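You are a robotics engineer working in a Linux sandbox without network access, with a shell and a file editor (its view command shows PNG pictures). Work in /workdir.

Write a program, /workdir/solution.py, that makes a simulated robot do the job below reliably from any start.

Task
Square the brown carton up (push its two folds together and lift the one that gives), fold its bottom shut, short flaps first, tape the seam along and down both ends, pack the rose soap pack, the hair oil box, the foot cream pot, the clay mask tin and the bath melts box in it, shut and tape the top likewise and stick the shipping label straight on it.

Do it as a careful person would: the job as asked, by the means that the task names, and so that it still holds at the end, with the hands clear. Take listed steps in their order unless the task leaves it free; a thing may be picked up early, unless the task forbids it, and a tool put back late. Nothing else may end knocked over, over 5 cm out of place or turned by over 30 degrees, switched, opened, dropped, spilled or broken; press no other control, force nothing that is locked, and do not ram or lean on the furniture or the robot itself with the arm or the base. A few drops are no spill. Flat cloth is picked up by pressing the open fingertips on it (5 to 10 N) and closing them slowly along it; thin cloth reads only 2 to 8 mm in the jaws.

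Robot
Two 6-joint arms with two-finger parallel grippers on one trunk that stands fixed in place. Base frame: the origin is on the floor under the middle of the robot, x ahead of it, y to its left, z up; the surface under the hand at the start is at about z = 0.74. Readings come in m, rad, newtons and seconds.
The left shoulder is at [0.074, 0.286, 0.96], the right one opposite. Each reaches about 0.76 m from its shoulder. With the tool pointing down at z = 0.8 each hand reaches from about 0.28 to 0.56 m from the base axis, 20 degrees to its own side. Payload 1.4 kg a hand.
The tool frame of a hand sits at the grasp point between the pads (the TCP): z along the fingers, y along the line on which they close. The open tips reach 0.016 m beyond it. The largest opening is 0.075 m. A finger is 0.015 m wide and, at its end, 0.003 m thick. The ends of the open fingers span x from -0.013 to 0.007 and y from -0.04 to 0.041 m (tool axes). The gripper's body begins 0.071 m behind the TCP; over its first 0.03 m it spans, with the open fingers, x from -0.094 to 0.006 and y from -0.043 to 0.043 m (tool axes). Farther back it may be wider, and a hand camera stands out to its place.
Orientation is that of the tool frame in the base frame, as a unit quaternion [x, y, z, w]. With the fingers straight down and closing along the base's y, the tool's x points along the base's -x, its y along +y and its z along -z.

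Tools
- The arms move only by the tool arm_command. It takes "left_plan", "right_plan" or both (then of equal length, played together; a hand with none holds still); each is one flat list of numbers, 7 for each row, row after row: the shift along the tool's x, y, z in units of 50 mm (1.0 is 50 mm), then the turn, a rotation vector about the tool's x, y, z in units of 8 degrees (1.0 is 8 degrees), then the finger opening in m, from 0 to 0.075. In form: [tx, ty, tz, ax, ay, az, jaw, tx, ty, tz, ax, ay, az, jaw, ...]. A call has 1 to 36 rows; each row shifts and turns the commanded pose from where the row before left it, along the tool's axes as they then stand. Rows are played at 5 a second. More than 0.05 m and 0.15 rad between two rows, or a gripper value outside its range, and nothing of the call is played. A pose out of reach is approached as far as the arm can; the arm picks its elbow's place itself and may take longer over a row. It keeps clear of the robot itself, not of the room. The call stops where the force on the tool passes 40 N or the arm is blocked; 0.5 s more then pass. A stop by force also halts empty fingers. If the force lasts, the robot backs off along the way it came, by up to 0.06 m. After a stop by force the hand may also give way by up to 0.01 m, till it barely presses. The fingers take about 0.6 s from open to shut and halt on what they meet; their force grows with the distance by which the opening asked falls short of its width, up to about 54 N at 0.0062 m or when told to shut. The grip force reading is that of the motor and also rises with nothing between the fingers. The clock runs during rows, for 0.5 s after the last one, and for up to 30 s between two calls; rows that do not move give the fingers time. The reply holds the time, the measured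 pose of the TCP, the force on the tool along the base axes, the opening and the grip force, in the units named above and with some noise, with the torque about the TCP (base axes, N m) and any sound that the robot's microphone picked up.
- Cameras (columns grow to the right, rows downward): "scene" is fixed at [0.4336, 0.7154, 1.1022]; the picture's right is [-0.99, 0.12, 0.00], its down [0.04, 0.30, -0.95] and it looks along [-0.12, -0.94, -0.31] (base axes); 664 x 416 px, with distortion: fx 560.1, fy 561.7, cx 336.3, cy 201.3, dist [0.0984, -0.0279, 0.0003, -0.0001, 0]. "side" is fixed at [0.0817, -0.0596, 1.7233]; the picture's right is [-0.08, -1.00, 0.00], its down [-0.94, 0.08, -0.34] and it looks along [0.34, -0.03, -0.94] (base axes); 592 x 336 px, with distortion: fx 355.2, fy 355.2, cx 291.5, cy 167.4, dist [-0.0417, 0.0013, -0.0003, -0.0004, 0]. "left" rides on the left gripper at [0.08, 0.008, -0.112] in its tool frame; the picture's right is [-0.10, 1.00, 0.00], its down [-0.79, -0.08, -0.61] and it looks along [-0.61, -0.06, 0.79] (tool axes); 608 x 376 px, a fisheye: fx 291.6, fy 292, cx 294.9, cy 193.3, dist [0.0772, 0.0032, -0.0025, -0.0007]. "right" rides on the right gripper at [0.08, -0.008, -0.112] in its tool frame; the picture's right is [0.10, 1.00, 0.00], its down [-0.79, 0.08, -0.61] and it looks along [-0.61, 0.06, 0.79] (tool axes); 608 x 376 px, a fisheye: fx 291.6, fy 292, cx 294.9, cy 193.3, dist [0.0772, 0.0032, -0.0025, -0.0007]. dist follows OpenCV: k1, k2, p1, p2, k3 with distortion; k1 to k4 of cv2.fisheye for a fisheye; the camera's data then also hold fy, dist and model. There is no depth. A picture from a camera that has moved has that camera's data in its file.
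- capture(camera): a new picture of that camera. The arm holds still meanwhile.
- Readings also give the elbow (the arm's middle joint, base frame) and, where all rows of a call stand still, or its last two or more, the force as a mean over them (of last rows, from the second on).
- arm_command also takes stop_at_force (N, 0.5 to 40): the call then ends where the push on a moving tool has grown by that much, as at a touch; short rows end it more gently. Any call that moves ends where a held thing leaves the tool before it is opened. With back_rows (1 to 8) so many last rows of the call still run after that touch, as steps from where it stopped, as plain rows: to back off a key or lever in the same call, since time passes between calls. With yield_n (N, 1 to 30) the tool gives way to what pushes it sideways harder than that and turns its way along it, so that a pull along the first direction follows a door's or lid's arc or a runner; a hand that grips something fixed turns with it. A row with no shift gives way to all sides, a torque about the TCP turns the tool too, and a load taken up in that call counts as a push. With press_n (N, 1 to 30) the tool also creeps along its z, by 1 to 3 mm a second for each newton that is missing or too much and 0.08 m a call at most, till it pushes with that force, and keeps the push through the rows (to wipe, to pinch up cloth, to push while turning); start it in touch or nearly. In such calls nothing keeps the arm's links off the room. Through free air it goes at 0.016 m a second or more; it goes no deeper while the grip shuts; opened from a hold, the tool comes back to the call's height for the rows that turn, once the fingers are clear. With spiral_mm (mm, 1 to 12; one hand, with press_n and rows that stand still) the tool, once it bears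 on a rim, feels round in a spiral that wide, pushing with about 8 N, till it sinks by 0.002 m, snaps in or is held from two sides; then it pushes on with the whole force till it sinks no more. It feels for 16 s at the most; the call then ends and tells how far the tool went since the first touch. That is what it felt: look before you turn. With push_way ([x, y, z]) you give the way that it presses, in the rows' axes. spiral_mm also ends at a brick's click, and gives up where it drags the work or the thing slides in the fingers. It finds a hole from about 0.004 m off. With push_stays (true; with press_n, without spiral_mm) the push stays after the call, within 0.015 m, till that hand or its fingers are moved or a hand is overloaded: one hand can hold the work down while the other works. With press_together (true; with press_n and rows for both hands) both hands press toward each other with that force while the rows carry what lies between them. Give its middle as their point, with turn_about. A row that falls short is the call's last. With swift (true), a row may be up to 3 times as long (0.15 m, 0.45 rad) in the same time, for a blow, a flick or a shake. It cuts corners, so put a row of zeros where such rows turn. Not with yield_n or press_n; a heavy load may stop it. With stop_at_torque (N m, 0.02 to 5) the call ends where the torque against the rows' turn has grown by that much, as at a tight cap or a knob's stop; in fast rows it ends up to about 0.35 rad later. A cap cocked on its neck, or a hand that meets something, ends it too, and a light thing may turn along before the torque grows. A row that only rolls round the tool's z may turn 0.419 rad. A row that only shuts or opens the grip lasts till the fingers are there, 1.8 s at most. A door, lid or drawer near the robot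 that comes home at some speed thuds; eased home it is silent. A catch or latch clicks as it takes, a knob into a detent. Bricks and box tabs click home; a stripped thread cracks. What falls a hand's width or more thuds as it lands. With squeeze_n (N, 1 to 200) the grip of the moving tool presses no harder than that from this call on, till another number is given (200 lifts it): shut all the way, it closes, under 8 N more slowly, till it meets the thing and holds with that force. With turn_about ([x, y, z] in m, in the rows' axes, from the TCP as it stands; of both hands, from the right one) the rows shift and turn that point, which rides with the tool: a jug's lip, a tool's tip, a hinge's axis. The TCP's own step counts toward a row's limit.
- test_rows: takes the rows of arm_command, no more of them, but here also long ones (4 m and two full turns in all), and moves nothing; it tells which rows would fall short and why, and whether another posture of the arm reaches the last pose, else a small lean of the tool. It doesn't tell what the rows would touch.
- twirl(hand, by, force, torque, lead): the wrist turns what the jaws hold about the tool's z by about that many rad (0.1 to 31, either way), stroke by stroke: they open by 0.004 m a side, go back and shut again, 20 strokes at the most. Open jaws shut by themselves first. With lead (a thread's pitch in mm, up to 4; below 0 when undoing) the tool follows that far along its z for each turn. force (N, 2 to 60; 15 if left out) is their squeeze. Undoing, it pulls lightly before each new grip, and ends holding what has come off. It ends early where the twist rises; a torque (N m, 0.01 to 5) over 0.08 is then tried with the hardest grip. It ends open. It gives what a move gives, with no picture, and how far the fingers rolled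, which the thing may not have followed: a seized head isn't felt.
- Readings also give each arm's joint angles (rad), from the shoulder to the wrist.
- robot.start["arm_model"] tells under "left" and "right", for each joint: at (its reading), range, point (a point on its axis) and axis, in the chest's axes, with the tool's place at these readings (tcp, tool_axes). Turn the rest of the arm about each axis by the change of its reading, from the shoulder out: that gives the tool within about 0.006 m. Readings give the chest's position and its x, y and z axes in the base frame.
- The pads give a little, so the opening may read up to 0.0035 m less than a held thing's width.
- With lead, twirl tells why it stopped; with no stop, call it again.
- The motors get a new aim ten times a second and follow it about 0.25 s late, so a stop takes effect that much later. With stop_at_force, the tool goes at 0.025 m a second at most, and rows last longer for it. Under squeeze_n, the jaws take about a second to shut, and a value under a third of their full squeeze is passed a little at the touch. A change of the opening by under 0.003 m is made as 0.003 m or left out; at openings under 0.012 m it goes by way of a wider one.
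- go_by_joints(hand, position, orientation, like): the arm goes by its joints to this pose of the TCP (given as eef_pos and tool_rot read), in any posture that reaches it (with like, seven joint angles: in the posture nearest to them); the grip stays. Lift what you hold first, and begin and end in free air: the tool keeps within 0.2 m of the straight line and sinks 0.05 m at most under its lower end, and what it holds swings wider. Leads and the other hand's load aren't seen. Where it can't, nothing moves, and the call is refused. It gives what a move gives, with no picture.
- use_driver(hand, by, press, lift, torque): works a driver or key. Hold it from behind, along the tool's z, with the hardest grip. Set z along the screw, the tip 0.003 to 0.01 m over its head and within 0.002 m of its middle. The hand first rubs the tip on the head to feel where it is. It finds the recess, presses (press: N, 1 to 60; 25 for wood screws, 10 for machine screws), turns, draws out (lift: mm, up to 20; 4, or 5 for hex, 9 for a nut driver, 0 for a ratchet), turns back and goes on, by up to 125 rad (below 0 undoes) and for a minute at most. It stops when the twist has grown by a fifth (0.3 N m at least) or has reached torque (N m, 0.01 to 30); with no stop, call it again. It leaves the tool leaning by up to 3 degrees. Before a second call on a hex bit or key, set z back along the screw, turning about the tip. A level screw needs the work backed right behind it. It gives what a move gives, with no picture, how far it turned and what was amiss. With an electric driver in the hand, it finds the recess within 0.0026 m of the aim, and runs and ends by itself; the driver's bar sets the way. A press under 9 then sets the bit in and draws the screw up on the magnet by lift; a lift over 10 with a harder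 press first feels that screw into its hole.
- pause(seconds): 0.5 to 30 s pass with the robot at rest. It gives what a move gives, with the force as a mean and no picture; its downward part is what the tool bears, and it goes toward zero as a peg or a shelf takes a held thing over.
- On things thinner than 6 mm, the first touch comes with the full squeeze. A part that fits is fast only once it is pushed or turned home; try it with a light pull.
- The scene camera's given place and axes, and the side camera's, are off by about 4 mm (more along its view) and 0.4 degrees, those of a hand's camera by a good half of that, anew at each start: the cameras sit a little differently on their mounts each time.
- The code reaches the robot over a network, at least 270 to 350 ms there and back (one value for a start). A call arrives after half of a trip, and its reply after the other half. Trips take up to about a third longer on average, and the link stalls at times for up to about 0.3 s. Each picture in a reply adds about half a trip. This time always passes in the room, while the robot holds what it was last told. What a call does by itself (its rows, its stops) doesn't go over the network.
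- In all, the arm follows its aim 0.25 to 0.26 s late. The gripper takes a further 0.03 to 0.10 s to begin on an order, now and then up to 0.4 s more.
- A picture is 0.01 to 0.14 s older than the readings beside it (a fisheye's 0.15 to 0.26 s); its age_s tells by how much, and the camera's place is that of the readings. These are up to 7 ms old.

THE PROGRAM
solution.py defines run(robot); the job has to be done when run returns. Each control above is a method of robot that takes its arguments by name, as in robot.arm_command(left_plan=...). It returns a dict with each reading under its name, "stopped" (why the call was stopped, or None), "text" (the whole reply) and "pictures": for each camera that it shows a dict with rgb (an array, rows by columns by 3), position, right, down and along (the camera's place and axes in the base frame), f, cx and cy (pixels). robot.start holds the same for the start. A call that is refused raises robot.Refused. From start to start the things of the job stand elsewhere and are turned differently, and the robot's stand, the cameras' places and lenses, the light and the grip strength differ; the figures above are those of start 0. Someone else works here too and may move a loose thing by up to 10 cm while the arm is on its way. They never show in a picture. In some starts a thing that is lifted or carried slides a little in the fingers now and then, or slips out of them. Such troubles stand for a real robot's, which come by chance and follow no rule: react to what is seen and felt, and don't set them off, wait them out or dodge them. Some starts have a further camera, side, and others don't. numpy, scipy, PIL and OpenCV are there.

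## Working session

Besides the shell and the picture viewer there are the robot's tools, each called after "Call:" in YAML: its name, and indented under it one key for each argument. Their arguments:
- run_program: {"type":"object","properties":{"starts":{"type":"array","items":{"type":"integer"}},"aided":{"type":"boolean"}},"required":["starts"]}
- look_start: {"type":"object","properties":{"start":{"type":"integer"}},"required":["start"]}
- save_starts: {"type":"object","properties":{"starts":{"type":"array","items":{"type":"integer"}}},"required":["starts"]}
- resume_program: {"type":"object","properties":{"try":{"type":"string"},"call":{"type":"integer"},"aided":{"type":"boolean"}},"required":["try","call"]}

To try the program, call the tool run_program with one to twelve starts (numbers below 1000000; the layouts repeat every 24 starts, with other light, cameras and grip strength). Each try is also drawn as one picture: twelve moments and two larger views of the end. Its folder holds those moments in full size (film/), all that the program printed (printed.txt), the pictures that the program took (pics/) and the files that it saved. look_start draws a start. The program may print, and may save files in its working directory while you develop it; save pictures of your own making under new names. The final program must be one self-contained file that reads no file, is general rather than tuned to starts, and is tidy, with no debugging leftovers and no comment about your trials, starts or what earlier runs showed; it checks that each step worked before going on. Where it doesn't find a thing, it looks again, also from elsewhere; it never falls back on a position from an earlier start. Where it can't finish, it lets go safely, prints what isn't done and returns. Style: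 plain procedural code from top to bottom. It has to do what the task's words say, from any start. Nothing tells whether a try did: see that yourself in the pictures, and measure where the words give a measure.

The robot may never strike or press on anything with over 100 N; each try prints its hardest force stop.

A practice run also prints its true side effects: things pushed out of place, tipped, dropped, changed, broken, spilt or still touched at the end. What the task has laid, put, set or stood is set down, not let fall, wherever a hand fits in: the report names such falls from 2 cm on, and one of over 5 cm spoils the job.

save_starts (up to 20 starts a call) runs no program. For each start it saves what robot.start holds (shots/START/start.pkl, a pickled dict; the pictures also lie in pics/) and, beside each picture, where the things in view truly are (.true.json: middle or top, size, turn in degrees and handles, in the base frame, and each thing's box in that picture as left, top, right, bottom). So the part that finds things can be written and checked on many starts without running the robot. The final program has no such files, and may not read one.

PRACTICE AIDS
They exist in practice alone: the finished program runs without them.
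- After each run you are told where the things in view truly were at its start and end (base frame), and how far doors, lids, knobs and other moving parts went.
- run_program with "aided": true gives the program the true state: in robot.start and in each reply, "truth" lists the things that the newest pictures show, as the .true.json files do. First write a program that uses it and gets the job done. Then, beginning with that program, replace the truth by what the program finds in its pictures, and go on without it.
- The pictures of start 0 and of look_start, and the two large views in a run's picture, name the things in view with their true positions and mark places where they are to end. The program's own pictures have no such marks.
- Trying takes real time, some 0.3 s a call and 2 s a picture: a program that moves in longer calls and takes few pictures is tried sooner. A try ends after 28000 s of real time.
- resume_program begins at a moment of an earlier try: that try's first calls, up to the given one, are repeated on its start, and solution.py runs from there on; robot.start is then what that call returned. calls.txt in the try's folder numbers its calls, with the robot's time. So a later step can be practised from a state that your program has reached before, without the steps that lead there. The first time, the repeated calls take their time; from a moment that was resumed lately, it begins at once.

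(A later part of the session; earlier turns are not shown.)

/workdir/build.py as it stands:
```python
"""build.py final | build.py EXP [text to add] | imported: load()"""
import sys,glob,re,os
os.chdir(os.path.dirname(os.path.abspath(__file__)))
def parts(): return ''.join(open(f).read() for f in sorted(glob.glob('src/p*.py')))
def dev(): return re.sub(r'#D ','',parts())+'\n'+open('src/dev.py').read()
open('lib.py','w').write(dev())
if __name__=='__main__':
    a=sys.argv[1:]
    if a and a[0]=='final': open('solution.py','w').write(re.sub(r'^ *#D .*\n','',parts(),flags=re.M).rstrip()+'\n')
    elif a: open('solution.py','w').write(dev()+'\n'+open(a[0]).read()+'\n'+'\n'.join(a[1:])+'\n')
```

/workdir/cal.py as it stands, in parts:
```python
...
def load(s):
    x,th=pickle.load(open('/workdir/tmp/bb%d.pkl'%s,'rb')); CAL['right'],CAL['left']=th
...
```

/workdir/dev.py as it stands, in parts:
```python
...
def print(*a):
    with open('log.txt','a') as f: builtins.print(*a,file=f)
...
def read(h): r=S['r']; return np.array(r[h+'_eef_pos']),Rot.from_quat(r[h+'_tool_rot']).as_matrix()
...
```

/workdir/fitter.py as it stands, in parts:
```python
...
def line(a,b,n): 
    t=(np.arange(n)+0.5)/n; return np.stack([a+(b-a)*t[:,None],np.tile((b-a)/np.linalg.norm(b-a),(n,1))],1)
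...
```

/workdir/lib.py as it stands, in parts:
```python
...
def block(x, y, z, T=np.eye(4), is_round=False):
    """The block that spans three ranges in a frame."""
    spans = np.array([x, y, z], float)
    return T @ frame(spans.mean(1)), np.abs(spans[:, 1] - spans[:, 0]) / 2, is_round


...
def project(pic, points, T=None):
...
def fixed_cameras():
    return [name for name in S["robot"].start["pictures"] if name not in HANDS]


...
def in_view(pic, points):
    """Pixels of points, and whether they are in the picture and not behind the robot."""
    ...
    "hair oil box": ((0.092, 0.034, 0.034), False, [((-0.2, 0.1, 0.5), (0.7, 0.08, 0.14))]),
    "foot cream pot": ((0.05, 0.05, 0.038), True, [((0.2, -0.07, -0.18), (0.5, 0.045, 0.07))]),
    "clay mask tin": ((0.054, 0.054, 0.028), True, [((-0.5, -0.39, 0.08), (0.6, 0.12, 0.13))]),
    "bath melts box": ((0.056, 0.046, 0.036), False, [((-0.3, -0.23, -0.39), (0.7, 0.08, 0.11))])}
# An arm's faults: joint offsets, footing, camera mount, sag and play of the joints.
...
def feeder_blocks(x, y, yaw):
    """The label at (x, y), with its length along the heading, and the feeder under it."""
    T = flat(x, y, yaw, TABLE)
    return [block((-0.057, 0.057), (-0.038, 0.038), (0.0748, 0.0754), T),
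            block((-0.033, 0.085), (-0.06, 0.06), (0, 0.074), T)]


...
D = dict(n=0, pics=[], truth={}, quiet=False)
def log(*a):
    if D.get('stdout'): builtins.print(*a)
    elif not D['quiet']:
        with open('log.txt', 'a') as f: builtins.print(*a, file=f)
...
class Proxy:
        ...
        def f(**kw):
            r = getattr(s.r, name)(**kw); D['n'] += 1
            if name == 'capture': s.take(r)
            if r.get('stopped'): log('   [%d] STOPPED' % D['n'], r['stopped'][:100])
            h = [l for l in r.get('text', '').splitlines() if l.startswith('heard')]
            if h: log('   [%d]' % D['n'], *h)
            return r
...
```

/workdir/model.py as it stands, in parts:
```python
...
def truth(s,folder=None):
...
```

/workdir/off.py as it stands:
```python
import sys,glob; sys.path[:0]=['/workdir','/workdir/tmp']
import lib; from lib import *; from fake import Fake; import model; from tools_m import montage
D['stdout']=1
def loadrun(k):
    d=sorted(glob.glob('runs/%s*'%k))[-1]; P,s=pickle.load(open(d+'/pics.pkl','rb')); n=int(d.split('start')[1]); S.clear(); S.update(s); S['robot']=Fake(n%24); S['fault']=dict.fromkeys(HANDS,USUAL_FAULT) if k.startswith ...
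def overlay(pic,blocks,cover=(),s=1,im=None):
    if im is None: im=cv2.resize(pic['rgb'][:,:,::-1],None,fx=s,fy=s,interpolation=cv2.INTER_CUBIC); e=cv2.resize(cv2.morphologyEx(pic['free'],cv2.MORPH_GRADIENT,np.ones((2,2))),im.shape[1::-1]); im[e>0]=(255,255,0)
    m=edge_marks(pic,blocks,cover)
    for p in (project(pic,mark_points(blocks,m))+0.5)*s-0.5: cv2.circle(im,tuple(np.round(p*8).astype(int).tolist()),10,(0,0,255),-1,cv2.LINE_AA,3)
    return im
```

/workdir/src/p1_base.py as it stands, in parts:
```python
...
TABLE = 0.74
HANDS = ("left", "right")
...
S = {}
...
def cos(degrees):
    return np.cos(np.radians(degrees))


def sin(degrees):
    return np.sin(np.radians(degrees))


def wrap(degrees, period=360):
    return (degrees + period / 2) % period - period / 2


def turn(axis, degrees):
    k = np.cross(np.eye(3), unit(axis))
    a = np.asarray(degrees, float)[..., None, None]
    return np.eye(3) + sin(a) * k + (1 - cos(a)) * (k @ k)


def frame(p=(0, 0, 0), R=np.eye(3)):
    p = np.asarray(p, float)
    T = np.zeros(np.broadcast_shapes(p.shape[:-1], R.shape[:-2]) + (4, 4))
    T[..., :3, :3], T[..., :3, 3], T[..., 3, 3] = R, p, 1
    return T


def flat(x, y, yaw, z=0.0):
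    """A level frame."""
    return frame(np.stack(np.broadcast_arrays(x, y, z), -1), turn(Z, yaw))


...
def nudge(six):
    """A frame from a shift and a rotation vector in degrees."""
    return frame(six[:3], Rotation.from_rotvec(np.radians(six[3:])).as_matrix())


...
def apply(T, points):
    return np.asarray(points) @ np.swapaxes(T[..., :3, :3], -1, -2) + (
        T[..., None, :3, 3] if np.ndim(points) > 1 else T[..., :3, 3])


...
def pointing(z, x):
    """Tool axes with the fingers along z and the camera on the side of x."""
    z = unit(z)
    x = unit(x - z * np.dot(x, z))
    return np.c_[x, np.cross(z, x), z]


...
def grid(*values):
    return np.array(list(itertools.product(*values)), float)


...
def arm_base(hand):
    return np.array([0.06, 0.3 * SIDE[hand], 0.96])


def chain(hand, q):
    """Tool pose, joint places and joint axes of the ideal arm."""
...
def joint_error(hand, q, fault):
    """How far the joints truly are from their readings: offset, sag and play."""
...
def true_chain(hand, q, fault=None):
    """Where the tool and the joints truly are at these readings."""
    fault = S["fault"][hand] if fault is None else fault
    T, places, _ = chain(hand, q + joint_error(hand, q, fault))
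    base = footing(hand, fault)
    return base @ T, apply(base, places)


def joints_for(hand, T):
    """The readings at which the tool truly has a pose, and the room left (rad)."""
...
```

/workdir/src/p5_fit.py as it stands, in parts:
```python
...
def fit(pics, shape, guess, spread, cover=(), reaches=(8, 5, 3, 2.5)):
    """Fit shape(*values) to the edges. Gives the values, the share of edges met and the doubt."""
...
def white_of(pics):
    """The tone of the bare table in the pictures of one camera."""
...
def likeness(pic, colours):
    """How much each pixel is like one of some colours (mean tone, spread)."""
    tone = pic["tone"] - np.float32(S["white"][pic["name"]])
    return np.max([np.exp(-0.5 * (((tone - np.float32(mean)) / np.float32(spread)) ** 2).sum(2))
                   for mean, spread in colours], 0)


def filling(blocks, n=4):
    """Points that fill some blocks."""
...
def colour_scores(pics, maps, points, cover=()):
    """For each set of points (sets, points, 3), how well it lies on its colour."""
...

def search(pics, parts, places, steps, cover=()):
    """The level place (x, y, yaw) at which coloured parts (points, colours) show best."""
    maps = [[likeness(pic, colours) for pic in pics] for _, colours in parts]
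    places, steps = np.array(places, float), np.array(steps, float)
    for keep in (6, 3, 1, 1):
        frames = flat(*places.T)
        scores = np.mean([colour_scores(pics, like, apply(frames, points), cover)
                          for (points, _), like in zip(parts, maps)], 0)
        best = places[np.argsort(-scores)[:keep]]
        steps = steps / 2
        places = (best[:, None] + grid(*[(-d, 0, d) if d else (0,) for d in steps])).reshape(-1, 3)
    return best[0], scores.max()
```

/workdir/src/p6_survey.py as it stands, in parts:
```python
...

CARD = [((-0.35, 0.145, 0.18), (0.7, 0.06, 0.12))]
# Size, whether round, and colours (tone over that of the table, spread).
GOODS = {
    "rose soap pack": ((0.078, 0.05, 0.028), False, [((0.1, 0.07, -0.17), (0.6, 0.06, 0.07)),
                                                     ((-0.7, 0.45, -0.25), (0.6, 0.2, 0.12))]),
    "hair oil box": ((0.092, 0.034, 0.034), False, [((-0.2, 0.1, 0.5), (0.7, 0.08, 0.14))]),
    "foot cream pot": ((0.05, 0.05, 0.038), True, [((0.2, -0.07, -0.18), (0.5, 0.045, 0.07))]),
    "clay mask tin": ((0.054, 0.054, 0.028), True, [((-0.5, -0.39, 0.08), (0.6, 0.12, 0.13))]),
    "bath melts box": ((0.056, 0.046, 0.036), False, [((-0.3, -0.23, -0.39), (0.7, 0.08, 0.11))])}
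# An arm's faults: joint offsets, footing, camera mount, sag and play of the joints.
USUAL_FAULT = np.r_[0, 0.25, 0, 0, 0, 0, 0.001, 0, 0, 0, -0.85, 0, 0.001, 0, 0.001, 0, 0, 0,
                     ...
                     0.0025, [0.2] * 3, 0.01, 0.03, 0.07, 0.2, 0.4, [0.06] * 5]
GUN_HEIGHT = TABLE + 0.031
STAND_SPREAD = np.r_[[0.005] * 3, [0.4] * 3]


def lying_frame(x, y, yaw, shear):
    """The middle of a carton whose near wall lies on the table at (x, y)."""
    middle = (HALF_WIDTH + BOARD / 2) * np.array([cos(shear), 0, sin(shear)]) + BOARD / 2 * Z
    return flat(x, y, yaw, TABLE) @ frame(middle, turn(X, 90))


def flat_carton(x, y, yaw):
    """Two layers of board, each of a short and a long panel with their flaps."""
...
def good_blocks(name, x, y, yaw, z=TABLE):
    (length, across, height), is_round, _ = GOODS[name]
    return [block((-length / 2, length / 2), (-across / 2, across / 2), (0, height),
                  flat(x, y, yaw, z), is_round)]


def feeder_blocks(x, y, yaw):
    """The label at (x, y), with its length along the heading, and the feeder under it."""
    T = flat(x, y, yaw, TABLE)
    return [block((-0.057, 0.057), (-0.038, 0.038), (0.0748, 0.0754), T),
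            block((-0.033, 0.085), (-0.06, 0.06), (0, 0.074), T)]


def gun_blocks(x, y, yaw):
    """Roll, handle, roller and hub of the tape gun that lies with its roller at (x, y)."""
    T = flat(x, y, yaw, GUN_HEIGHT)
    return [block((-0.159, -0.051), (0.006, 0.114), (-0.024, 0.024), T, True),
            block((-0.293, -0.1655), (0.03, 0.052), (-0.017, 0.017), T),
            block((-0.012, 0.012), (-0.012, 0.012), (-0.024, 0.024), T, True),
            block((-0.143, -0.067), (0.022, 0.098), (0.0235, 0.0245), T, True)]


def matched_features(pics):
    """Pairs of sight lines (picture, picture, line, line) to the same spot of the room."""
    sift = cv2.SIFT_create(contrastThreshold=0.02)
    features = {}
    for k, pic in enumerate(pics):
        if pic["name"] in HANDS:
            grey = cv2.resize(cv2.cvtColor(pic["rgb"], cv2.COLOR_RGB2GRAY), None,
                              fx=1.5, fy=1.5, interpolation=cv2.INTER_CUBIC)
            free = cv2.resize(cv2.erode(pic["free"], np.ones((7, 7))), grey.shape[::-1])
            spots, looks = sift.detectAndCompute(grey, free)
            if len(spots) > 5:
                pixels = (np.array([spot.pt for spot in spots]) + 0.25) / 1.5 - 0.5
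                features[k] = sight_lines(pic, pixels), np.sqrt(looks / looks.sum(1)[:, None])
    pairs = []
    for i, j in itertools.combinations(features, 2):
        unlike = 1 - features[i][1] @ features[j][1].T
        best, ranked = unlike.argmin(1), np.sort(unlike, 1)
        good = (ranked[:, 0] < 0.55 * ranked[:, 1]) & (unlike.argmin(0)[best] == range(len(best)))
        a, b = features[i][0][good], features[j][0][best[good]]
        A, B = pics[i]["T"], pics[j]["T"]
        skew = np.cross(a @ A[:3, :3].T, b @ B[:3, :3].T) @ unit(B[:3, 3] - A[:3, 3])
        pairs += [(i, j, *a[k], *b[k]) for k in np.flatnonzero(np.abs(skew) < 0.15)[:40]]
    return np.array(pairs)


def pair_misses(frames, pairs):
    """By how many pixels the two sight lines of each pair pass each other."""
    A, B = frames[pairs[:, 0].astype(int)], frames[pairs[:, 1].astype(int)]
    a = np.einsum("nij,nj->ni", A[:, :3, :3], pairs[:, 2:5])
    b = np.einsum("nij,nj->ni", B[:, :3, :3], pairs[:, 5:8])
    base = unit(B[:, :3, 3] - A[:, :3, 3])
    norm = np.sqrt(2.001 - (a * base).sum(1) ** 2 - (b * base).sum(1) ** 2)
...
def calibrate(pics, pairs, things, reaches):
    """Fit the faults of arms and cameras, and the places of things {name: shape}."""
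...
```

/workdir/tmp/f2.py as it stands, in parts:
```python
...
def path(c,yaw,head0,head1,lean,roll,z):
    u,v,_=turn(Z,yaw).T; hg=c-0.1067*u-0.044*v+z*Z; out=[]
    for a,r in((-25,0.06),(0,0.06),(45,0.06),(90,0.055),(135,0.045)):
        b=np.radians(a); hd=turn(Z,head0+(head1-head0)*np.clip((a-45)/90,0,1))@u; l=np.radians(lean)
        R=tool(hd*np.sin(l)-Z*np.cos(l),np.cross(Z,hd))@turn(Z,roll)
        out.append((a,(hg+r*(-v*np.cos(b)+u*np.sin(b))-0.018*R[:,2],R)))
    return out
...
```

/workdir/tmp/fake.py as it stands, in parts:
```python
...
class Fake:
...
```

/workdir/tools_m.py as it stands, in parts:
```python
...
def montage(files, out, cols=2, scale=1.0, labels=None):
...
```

View /workdir/tmp/a.png

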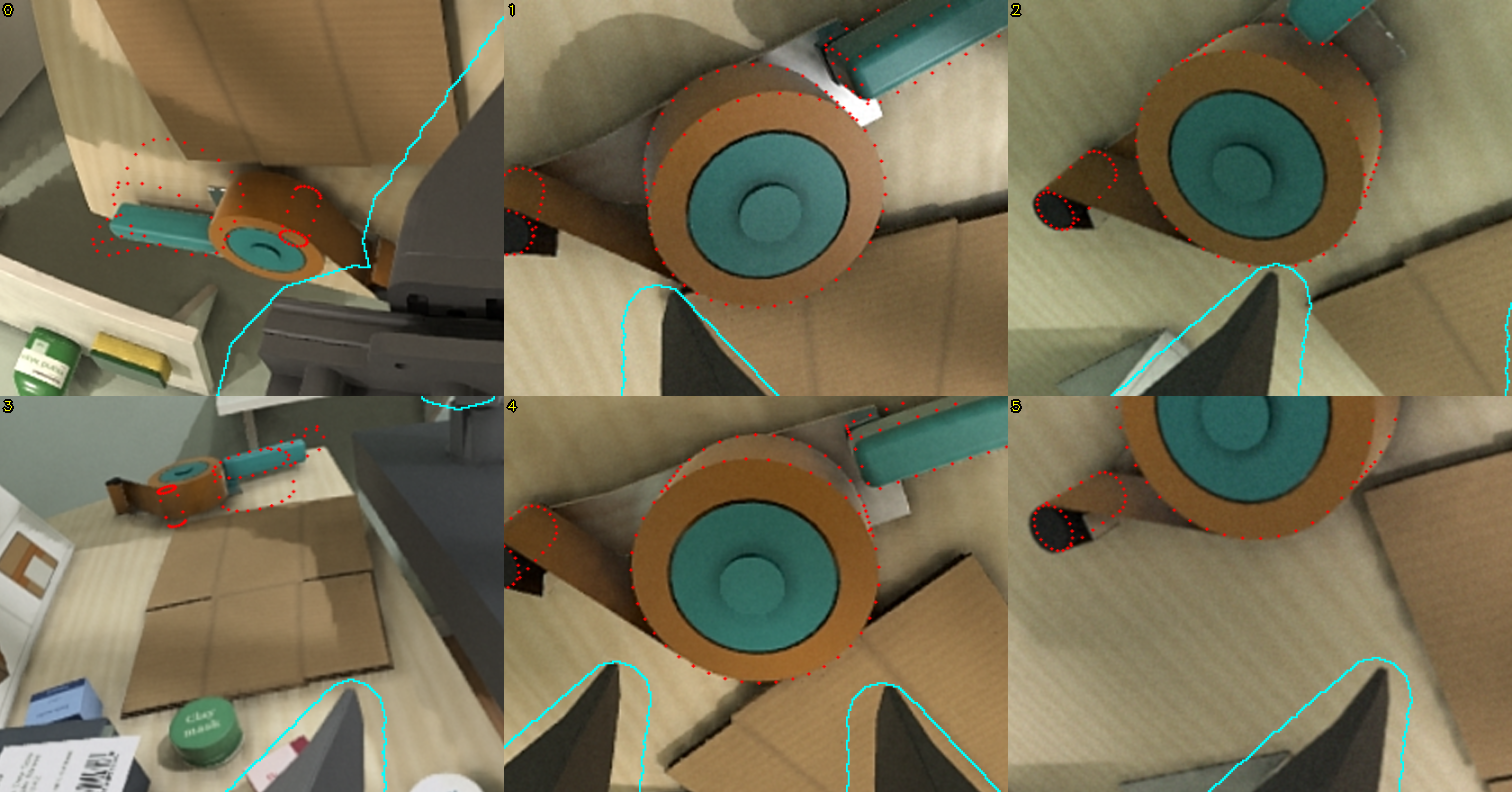

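```bash
cd /workdir && python3 - <<'E'
p='src/p5_fit.py'; s=open(p).read()
old=s[s.index("def search("):]
new='''def search(pics, parts, places, steps, cover=(), count=1):
    """The level places (x, y, yaw) at which parts (points, colours, weight) show best."""
    maps = [[likeness(pic, colours) for pic in pics] for _, colours, _ in parts]

    def scores_of(some):
        frames = flat(*some.T)
        return sum(weight * colour_scores(pics, like, apply(frames, points), cover)
                   for (points, _, weight), like in zip(parts, maps))

    places = np.array(places, float)
    scores, found = scores_of(places), []
    while len(found) < count and scores.max() > -1:
        best = places[scores.argmax()]
        scores[np.linalg.norm((places - best) * [1, 1, 0.001], axis=1) < 0.04] = -1
        for part in (0.5, 0.25, 0.125):
            near = best + part * grid(*[(-d, 0, d) if d else (0,) for d in steps])
            values = scores_of(near)
            best = near[values.argmax()]
        found.append((best, values.max()))
    return found


'''
s=s.replace(old,new); open(p,'w').write(s)

p='src/p6_survey.py'; s=open(p).read()
a=s.index("CARD = [("); b=s.index("# An arm's faults"); c=s.index("def lying_frame"); d=s.index("def matched_features")
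head=s[:a]; faults=s[b:c].replace("GUN_HEIGHT = TABLE + 0.031\n",""); cal=s[d:]
shapes=s[c:s.index("def gun_blocks")]
things='''# ------------------------------------------------------ the things of the job

# Colours are lists of (tone over that of the table, spread).
'''+s[a:b].replace("# Size, whether round, and colours (tone over that of the table, spread).","""TEAL = [((-0.6, -0.62, -0.14), (0.6, 0.2, 0.1))]
TAPE = [((-0.5, 0.25, 0.4), (0.6, 0.1, 0.16))]
PAPER = [((0.28, -0.07, -0.16), (0.5, 0.06, 0.09))]
SLATE = [((-1.3, -0.1, -0.22), (0.6, 0.09, 0.14))]
# Size, whether round, and colours.""")+"GUN_HEIGHT = TABLE + 0.03\n\n\n"+shapes+'''def gun_blocks(x, y, yaw):
    """Roll, handle and roller of the tape gun that lies with its roller at (x, y)."""
    T = flat(x, y, yaw, GUN_HEIGHT)
    return [block((-0.157, -0.049), (0.006, 0.114), (-0.024, 0.024), T, True),
            block((-0.29, -0.163), (0.0205, 0.0425), (-0.016, 0.018), T),
            block((-0.012, 0.012), (-0.012, 0.012), (-0.024, 0.024), T, True)]


def ring(x, y, z, along, across, n=10):
    angles = np.arange(n) * 360 / n
    return np.c_[x + along * cos(angles), y + across * sin(angles), np.full(n, z)]


def look_of(name):
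    """A thing's shape, its coloured parts, and the headings (from, to, step) it may have."""
    if name == "carton":
        return flat_carton, [(filling(flat_carton(0, 0, 0)[2:]), CARD, 1)], (-130, -45, 12)
    if name == "gun":
        top = GUN_HEIGHT + 0.024
        return gun_blocks, [(filling(gun_blocks(0, 0, 0)[1:2], 3), TEAL, 0.4),
                            (ring(-0.103, 0.06, top, 0.022, 0.022, 6), TEAL, 0.3),
                            (ring(-0.103, 0.06, top, 0.046, 0.046), TAPE, 0.3)], (-50, 70, 10)
    if name == "label":
        label, feeder = feeder_blocks(0, 0, 0)
        return feeder_blocks, [(filling([label]), PAPER, 0.6),
                               (filling([feeder], 3), SLATE + PAPER, 0.4),
                               (ring(0.03, 0, TABLE + 0.02, 0.05, 0.05), SLATE, 0.3)], (-60, 70, 15)
    (length, across, height), is_round, colours = GOODS[name]
    around = ring(0, 0, TABLE + height, 0.6 * length + 0.02, 0.6 * across + 0.02)
    return (lambda x, y, yaw: good_blocks(name, x, y, yaw),
            [(filling(good_blocks(name, 0, 0, 0), 3), colours, 1), (around, colours, -0.6)],
            (0, 1, 0) if is_round else (0, 180, 30))


def locate(name, pics, xs, ys, count=3):
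    """The best place of a thing within ranges of x and y, and how well it fits there."""
    shape, parts, (first, last, step) = look_of(name)
    cover = [b for other, some in S["things"].items() if other != name for b in some]
    pitch = 0.02 if name in GOODS else 0.03
    places = grid(np.arange(*xs, pitch), np.arange(*ys, pitch), np.arange(first, last, step or 1))
    best = 0.0, None
    for place, colour in search(pics, parts, places, (pitch, pitch, step), count=count):
        place, share, _ = fit(pics, shape, place, (0.015, 0.015, step or 0.01), cover,
                              (12, 8, 5, 3, 2.5))
        #D log("   locate", name, place, "colour %.2f share %.2f" % (colour, share))
        best = max(best, (min(colour, 0.5) * 2 * share, place), key=lambda each: each[0])
    return best[1], best[0]


'''
open('src/p6_things.py','w').write(things); open('src/p7_survey.py','w').write(head+faults+cal)
import os; os.remove(p)
E
python3 build.py; cat > tmp/c1.py <<'E'
import sys; sys.path.insert(0,'/workdir')
from off import *
F=pickle.load(open('tmp/F.pkl','rb'))
def oldtrue(h,q,f): return frame(arm_base(h))@nudge(f[6:12])@frame(-arm_base(h))@chain(h,q+joint_error(h,q,f))[0]
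def cmp(n):
    for h,y,x in(('left',0,[0,-0.7,-1]),('right',-0.28,[0.3,0,-1])):
        P=[frame(p,pointing(x,-X)) for p in grid([0.33,0.45],[y-0.08,y+0.08],[0.76,0.92])]; q=joints_for(h,np.array(P))[0]
        e=(true_chain(h,q)[0]-oldtrue(h,q,F[n,h]))[:,:3,3]*1000; print('  ',h,e.mean(0).round(1),e.std(0).round(1),end='')
    print()
for k in sys.argv[1:]:
    pics,n=loadrun('045_start'+k); t=time.time(); pairs=matched_features(pics); S['things']={}
    D['stdout']=0; D['quiet']=1
    calibrate(pics,pairs,{},(50,25,12,6,4)); cmp(n)
    S['white']={name:white_of([p for p in pics if p['name']==name]) for name in [*HANDS,*fixed_cameras()]}
    pl,sc=locate('carton',pics,(0.24,0.62),(-0.4,0.1),1); S['places']['carton']=pl
    calibrate(pics,pairs,{'carton':flat_carton},(16,10,6,4,3)); cmp(n); T=model.truth(n)
    for name in ['label','gun',*GOODS]:
        D['stdout']=int(name=='x')
        pl,sc=locate(name,pics,*(((0.4,0.85),(-0.8,-0.2)) if name=='gun' else ((0.16,0.8),(-0.35,0.45)))); S['places'][name]=pl; S['things'][name]=look_of(name)[0](*pl)
        g=T.get(name,T['shipping label']); print('   %s %.2f'%(name[:5],sc),((pl[:2]-g['centre'][:2])*1000).round(0) if name!='gun' else pl,wrap(pl[2]-g['yaw'],90).round(0),end='')
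    print(); D['stdout']=0
    calibrate(pics,pairs,{k:look_of(k)[0] for k in S['places']},(6,4,3,2.5)); cmp(n); print(n,time.time()-t)
E
python3 tmp/c1.py 0 3 6 17 20 23
```

```text
   left [ 2.6  0.4 -2. ] [1.6 0.8 2. ]   right [0.9 0.4 0.1] [0.9 0.8 0.5]
   left [ 1.5  1.  -0.8] [1.7 0.8 2. ]   right [ 1.  -0.1  1. ] [0.7 0.7 0.5]
   label 0.48 [12.  2.] 2.0   gun 0.61 [ 0.552 -0.528 18.671] 16.0   rose  0.54 [1. 2.] 1.0   hair  0.46 [2. 1.] -0.0   foot  0.21 [ 420. -234.] -25.0   clay  0.50 [ 1. -0.] -36.0   bath  0.57 [ 1. -1.] -2.0
   left [ 1.4  0.9 -0.5] [1.1 0.5 1.3]   right [ 1.  -0.4  1.5] [0.6 0.5 0.5]
0 29.235642433166504
   left [ 0.4  1.  -0.1] [0.2 0.3 0.2]   right [-0.8 -0.5  0.4] [0.7 0.4 0.6]
   left [-0.1  1.2  1. ] [0.5 0.2 0.2]   right [-0.4 -0.5  1.3] [0.1 0.3 0.4]
   label 0.63 [11.  5.] -1.0   gun 0.71 [ 0.557 -0.452 16.257] 4.0   rose  0.74 [-1.  4.] 0.0   hair  0.59 [1. 4.] -0.0   foot  0.27 [ 317. -379.] 3.0   clay  0.61 [1. 1.] -37.0   bath  0.39 [-66. 387.] 41.0
   left [0.  1.1 1.6] [0.7 0.2 0.3]   right [-0.3 -0.6  2. ] [0.1 0.4 0.5]
3 24.653271675109863
   left [-0.1  1.2  0.5] [0.2 0.2 0.1]   right [ 0.2 -1.  -1.5] [0.3 0.1 0.2]
   left [-0.2  1.3  0.9] [0.3 0.2 0.1]   right [ 0.3 -0.8  0. ] [0.2 0.1 0.2]
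   label 0.59 [10.  4.] 1.0   gun 0.72 [ 0.706 -0.549 10.923] 11.0   rose  0.65 [-1.  2.] 0.0   hair  0.48 [0. 2.] -1.0   foot  0.70 [0. 1.] 7.0   clay  0.59 [1. 2.] -20.0   bath  0.76 [-0.  2.] 1.0
   left [-0.2  1.6  0.7] [0.4 0.2 0.2]   right [-0.2 -0.8  0.3] [0.5 0.1 0.4]
6 24.668671131134033
   left [-0.9  1.1 -0.9] [0.6 0.5 1.1]   right [-0.5 -0.9 -0.6] [0.6 0.1 0.5]
   left [-1.   1.2 -0.7] [0.6 0.5 1.1]   right [-0.6 -0.7 -0.5] [0.7 0.1 0.6]
   label 0.49 [-2. -0.] -0.0   gun 0.57 [ 0.489 -0.662  9.326] 25.0   rose  0.62 [-1. -1.] 0.0   hair  0.36 [-3.  1.] -1.0   foot  0.54 [-3. -1.] 4.0   clay  0.63 [-1. -1.] -1.0   bath  0.30 [-65. 476.] 5.0
   left [-1.   1.2  0.1] [0.3 0.4 0.7]   right [-0.9 -0.2  0.1] [1.  0.2 0.8]
17 26.779017210006714
   left [-0.9  0.7  0.1] [0.4 0.1 0.4]   right [-1.8 -0.8 -0.3] [0.5 0.1 0.4]
   left [-1.   0.9 -0.2] [0.4 0.1 0.4]   right [-1.9 -1.  -0.2] [0.6 0.2 0.4]
   label 0.55 [10.  2.] -0.0   gun 0.53 [ 0.633 -0.526  0.318] -2.0   rose  0.42 [-0.  1.] 0.0   hair  0.19 [0. 3.] 0.0   foot  0.12 [232. -55.] 29.0   clay  0.45 [-2.  1.] 9.0   bath  0.53 [-0.  1.] -0.0
   left [-1.1  0.9  0.6] [0.3 0.2 0.4]   right [-1.8 -1.   0.6] [0.9 0.3 0.6]
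20 22.321762800216675
   left [ 0.4  0.1 -0.5] [0.5 0.1 0.3]   right [-0.1  0.5 -1.9] [0.1 0.2 0.2]
   left [ 0.1  0.3 -0.3] [0.1 0.1 0.2]   right [-0.5  0.4 -0.8] [0.2 0.2 0.3]
   label 0.54 [0. 2.] 1.0   gun 0.69 [ 0.689 -0.605 17.052] 8.0   rose  0.63 [ 0. -0.] -1.0   hair  0.47 [0. 2.] 0.0   foot  0.64 [-1.  1.] -34.0   clay  0.57 [0. 1.] 23.0   bath  0.30 [-28. 517.] -17.0
   left [ 0.   0.6 -0.2] [0.3 0.1 0.3]   right [-0.8  0.3 -0.4] [0.5 0.2 0.5]
23 24.822010278701782
```

```bash
cd /workdir && cat > tmp/prep.py <<'E'
import sys; sys.path.insert(0,'/workdir')
from off import *
for k in sys.argv[1:]:
    pics,n=loadrun(k); pairs=matched_features(pics); S['things']={}; D['stdout']=0; D['quiet']=1
    calibrate(pics,pairs,{},(50,25,12,6,4))
    S['white']={name:white_of([p for p in pics if p['name']==name]) for name in [*HANDS,*fixed_cameras()]}
    S['places']['carton']=locate('carton',pics,(0.24,0.62),(-0.4,0.1),1)[0]
    calibrate(pics,pairs,{'carton':flat_carton},(16,10,6,4,3))
    pickle.dump((pics,{k:v for k,v in S.items() if k!='robot'}),open('tmp/prep%d.pkl'%n,'wb'))
E
python3 tmp/prep.py 045_start0 045_start3 045_start6 & python3 tmp/prep.py 045_start17 045_start20 045_start23; wait
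cat >> off.py <<'E'
def prep(n):
    P,s=pickle.load(open('tmp/prep%d.pkl'%n,'rb')); S.clear(); S.update(s); S['robot']=Fake(n%24); return P
def crops(pics,c,B,k,w=140,h=110,s=2,cover=()):
    sc=[in_view(p,c+grid([-.04,0,.04],[-.04,.04],[0]))[1].mean()**3/np.linalg.norm(p['eye']-c) for p in pics]; out=[]
    for i in np.argsort(sc)[::-1][:k]:
        p=pics[i]; x,y=project(p,c[None])[0].astype(int); x0=np.clip(x-w,0,p['rgb'].shape[1]-2*w); y0=np.clip(y-h,0,p['rgb'].shape[0]-2*h); out.append(overlay(p,B,cover,s=s)[s*y0:s*(y0+2*h),s*x0:s*(x0+2*w)])
    return out
E
cat > tmp/g.py <<'E'
import sys; sys.path.insert(0,'/workdir')
from off import *
ims=[]
for n in (0,3,6,17,20,23):
    pics=prep(n); T=model.truth(n); g=T['shipping label']; B=feeder_blocks(*g['centre'][:2],g['yaw']+90)
    if n in(0,3,20): ims+=crops(pics,B[0][0][:3,3],B,3,70,55,3)
    for nm in('foot cream pot','bath melts box','feeder'):
        pts=ring(0.03,0,TABLE+0.02,0.05,0.05)@turn(Z,g['yaw']+90).T+[*g['centre'][:2],0] if nm=='feeder' else filling(good_blocks(nm,*T[nm]['centre'][:2],T[nm]['yaw']),3)
        t=np.vstack([p['tone'][r[s],cc[s]]-S['white'][p['name']] for p in pics for (r,cc),s in [in_view(p,pts)]]); print(n,nm[:4],len(t),np.percentile(t,[15,50,85],axis=0).T.ravel().round(2))
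montage(ims,'tmp/a.png',3,1)
E
python3 tmp/g.py
```

```text
0 foot 143 [-0.09  0.36  0.54 -0.11 -0.08 -0.02 -0.24 -0.19 -0.06]
0 bath 510 [-0.9  -0.34  0.04 -0.23 -0.21 -0.17 -0.49 -0.37 -0.33]
0 feed 74 [-1.43 -1.15  0.26 -0.11 -0.09 -0.08 -0.23 -0.18 -0.13]
3 foot 150 [-0.25  0.2   0.6  -0.08 -0.06 -0.01 -0.2  -0.13 -0.04]
3 bath 340 [-1.05 -0.59  0.04 -0.24 -0.21 -0.12 -0.5  -0.38 -0.29]
3 feed 63 [-1.42 -1.17 -0.07 -0.13 -0.11 -0.08 -0.23 -0.2  -0.16]
6 foot 242 [-0.15  0.34  0.47 -0.1  -0.06 -0.03 -0.24 -0.16 -0.07]
6 bath 362 [-1.02 -0.25  0.3  -0.22 -0.2  -0.12 -0.44 -0.37 -0.31]
6 feed 76 [-1.28 -1.04 -0.03 -0.12 -0.09 -0.07 -0.23 -0.19 -0.14]
17 foot 120 [-0.22  0.15  0.3  -0.07 -0.03  0.01 -0.17 -0.12 -0.  ]
17 bath 518 [-1.08 -0.42  0.05 -0.23 -0.2  -0.07 -0.36 -0.31 -0.16]
17 feed 165 [-1.41 -0.87  0.14 -0.12 -0.09 -0.06 -0.2  -0.15 -0.11]
20 foot 123 [-0.04  0.44  0.54 -0.18 -0.14 -0.09 -0.37 -0.25 -0.13]
20 bath 271 [-0.64 -0.3   0.27 -0.3  -0.27 -0.2  -0.57 -0.44 -0.33]
20 feed 57 [-1.29 -1.01 -0.48 -0.19 -0.17 -0.11 -0.31 -0.25 -0.2 ]
23 foot 289 [-0.06  0.29  0.41 -0.1  -0.07 -0.03 -0.2  -0.15 -0.06]
23 bath 390 [-1.01 -0.7   0.03 -0.23 -0.2  -0.11 -0.5  -0.36 -0.25]
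23 feed 92 [-1.42 -1.06 -0.03 -0.13 -0.1  -0.08 -0.23 -0.19 -0.14]
```

View /workdir/tmp/a.png

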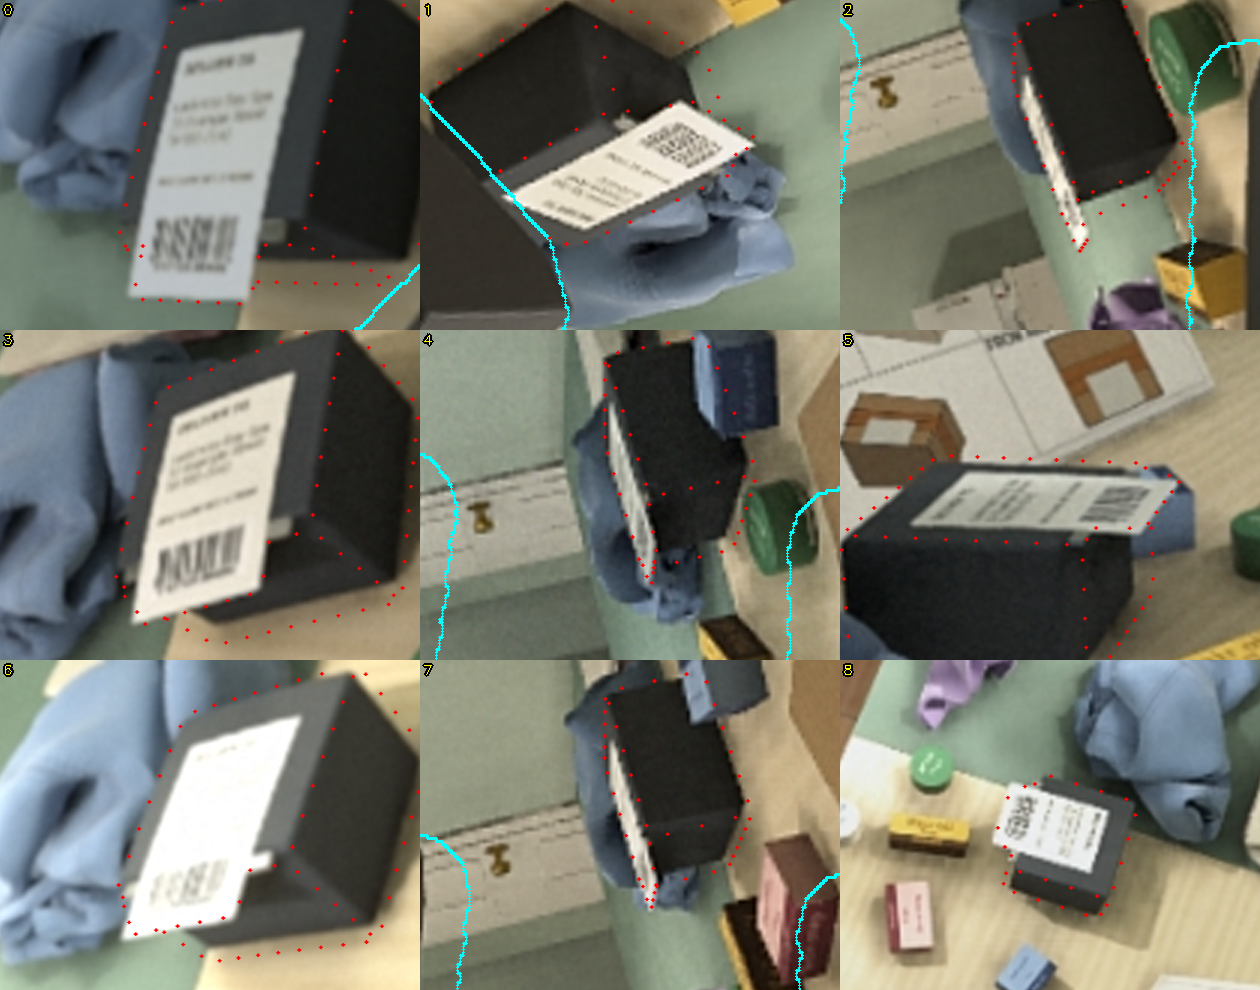

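```bash
cd /workdir && python3 - <<'E'
p='src/p6_things.py'; s=open(p).read()
s=s.replace("block((-0.033, 0.085), (-0.06, 0.06), (0, 0.074), T)]","block((-0.022, 0.085), (-0.06, 0.06), (0, 0.074), T)]")
s=s.replace("""        return feeder_blocks, [(filling([label]), PAPER, 0.6),
                               (filling([feeder], 3), SLATE + PAPER, 0.4),
                               (ring(0.03, 0, TABLE + 0.02, 0.05, 0.05), SLATE, 0.3)], (-60, 70, 15)
""","""        return (lambda x, y, yaw: feeder_blocks(x, y, yaw)[:1],
                [(filling([label]), PAPER, 0.5), (filling([feeder], 3), SLATE + PAPER, 0.3),
                 (ring(0.03, 0, TABLE + 0.02, 0.05, 0.05), SLATE, 0.2)], (-60, 70, 15))
""").replace("SLATE = [((-1.3, -0.1, -0.22), (0.6, 0.09, 0.14))]","SLATE = [((-1.2, -0.11, -0.2), (0.4, 0.07, 0.1))]").replace("[((0.2, -0.07, -0.18), (0.5, 0.045, 0.07))]","[((0.3, -0.07, -0.18), (0.4, 0.06, 0.09))]").replace("[((-0.3, -0.23, -0.39), (0.7, 0.08, 0.11))]","[((-0.4, -0.22, -0.39), (0.8, 0.07, 0.11))]")
open(p,'w').write(s)
E
python3 build.py; cat > tmp/g.py <<'E'
import sys; sys.path.insert(0,'/workdir')
from off import *
for n in (0,3,6,17,20,23):
    pics=prep(n); T=model.truth(n); D['stdout']=1
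    for name in ('label','foot cream pot','bath melts box'):
        g=T.get(name,T['shipping label']); print(n,name,g['centre'][:2]); pl,sc=locate(name,pics,(0.16,0.8),(-0.35,0.45),1 if name=='label' else 4)
        if name=='label': S['things'][name]=feeder_blocks(*pl)
E
python3 tmp/g.py | sed 's/   locate [a-z ]*//' | awk '/^[0-9]/{printf "\n%s",$0;next}{printf " |%s",$0}' | sed 's/colour//g;s/share//g;s/  */ /g'
```

```text
0 label [0.459, 0.178] |[ 0.703 -0.188 -39.563] 0.63 0.21
0 foot cream pot [0.267, -0.01] |[ 0.652 -0.04 -0. ] 0.52 0.14 |[ 0.691 -0.245 -0. ] 0.50 0.38 |[ 0.681 -0.185 0. ] 0.48 0.25 |[ 0.73 -0.242 0. ] 0.42 0.00
0 bath melts box [0.569, -0.179] |[ 0.57 -0.18 15.468] 0.58 0.57 |[ 0.57 -0.183 111.855] 0.50 0.37 |[ 0.57 -0.179 96.662] 0.50 0.34 |[ 0.57 -0.18 15.468] 0.58 0.57
3 label [0.522, 0.182] |[ 0.521 0.185 12.465] 0.73 0.79
3 foot cream pot [0.347, 0.14] |[ 0.664 -0.239 0. ] 0.61 0.27 |[0.717 0.126 0. ] 0.61 0.22 |[ 0.696 -0.022 0. ] 0.50 0.20 |[ 0.69 -0.069 -0. ] 0.47 0.17
3 bath melts box [0.544, 0.042] |[ 0.484 0.437 -0.535] 0.52 0.35 |[ 0.478 0.429 85.182] 0.52 0.39 |[ 0.483 0.435 175.647] 0.52 0.32 |[0.482 0.409 1.999] 0.50 0.34
6 label [0.64, 0.115] |[0.64 0.116 0.138] 0.68 0.75
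6 foot cream pot [0.4, -0.02] |[ 0.4 -0.019 -0. ] 0.53 0.74 |[ 0.799 -0.033 0. ] 0.57 0.22 |[ 0.799 -0.188 0. ] 0.48 0.23 |[ 0.799 -0.249 0. ] 0.48 0.28
6 bath melts box [0.421, 0.079] |[0.421 0.081 4.525] 0.51 0.75 |[ 0.632 0.414 151.571] 0.46 0.44 |[ 0.631 0.421 55.436] 0.46 0.36 |[ 0.421 0.081 82.985] 0.46 0.29
17 label [0.459, -0.049] |[ 0.458 -0.05 -15.721] 0.71 0.67
17 foot cream pot [0.221, 0.026] |[ 0.218 0.025 -0. ] 0.46 0.64 |[ 0.602 -0.196 0. ] 0.45 0.17 |[ 0.261 0.09 -0. ] 0.34 0.17 |[ 0.603 -0.204 -0. ] 0.38 0.17
17 bath melts box [0.497, -0.186] |[ 0.46 0.406 74.745] 0.48 0.25 |[0.433 0.296 9.469] 0.46 0.32 |[ 0.426 0.281 91.167] 0.45 0.37 |[ 0.466 0.409 -14.006] 0.46 0.29
20 label [0.571, 0.207] |[ 0.599 -0.078 20.587] 0.35 0.15
20 foot cream pot [0.335, 0.149] |[ 0.347 -0.271 0. ] 0.38 0.10 |[ 0.567 0.094 -0. ] 0.35 0.20 |[ 0.533 0.025 -0. ] 0.36 0.12 |[ 0.348 -0.293 -0. ] 0.36 0.08
20 bath melts box [0.601, 0.05] |[ 0.601 0.05 69.614] 0.39 0.62 |[ 0.597 0.048 140.033] 0.33 0.38 |[ 0.603 0.047 -14.449] 0.31 0.46 |[ 0.726 0.307 20.449] 0.28 0.25
23 label [0.621, 0.032] |[0.622 0.033 9.473] 0.76 0.74
23 foot cream pot [0.369, -0.108] |[ 0.368 -0.107 -0. ] 0.55 0.64 |[ 0.323 0.059 -0. ] 0.35 0.12 |[0.357 0.09 0. ] 0.30 0.08 |[0.312 0.044 0. ] 0.34 0.10
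23 bath melts box [0.65, -0.112] |[ 0.626 0.397 42.187] 0.55 0.23 |[ 0.622 0.406 172.638] 0.55 0.30 |[ 0.622 0.405 -4.901] 0.56 0.30 |[0.632 0.402 4.999] 0.55 0.34
```

```bash
cd /workdir && cat >> off.py <<'E'
def ortho(pics,z=TABLE,x=(0.1,0.95),y=(-0.8,0.6),r=0.0025):
    xs=np.arange(x[1],x[0],-r); ys=np.arange(y[1],y[0],-r); P=np.stack([*np.meshgrid(xs,ys,indexing='ij'),np.full((len(xs),len(ys)),z)],-1); st=[]
    for p in pics:
        (a,b),s=in_view(p,P); im=p['rgb'][a,b].astype(np.float32); im[~s]=np.nan; st.append(im)
    import warnings; warnings.simplefilter('ignore'); im=np.nan_to_num(np.nanmedian(st,0))[:,:,::-1].astype(np.uint8).copy()
    for v in np.arange(0.1,1,0.1): cv2.line(im,(0,int((x[1]-v)/r)),(12,int((x[1]-v)/r)),(0,0,255))
    return im
E
cat > tmp/g.py <<'E'
import sys; sys.path.insert(0,'/workdir')
from off import *
montage([ortho(prep(n)) for n in (0,3,6,17,20,23)],'tmp/a.png',3,0.9)
E
python3 tmp/g.py
```

```text
(no output)
```

View /workdir/tmp/a.png

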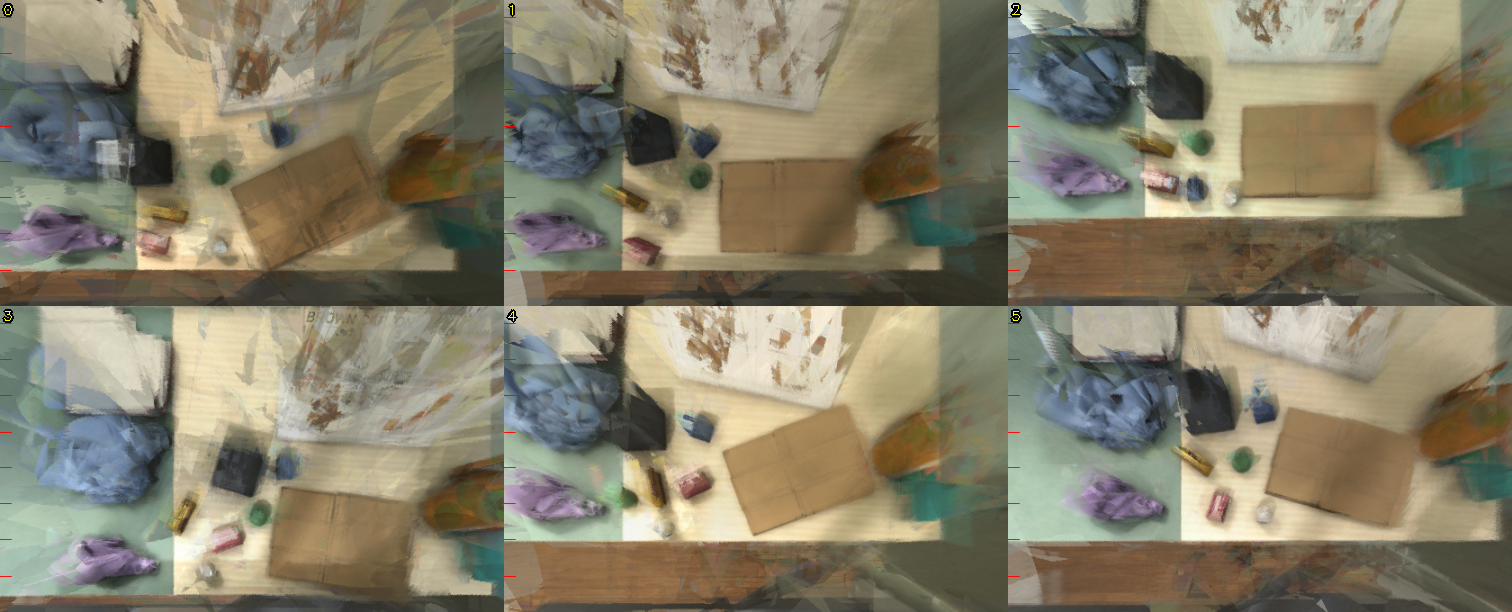

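```bash
cd /workdir && cat > tmp/g.py <<'E'
import sys; sys.path.insert(0,'/workdir')
from off import *
ims=[]
def sh(x,y,yaw,lean,w,L):
    T=flat(x,y,yaw,TABLE)@frame(R=turn(Y,lean)); return [block((0,0.003),(-0.2,0.2),(0,0.28),T)]
for n,g in ((0,(0.66,-0.2,10)),(3,(0.665,-0.06,-7)),(6,(0.78,-0.2,0)),(20,(0.715,-0.08,-10))):
    pics=prep(n); B=sh(*g,27,0,0); ims+=crops(pics,B[0][0][:3,3],B,2,230,160,1)
montage(ims,'tmp/a.png',4,0.9)
E
python3 tmp/g.py
```

```text
(no output)
```

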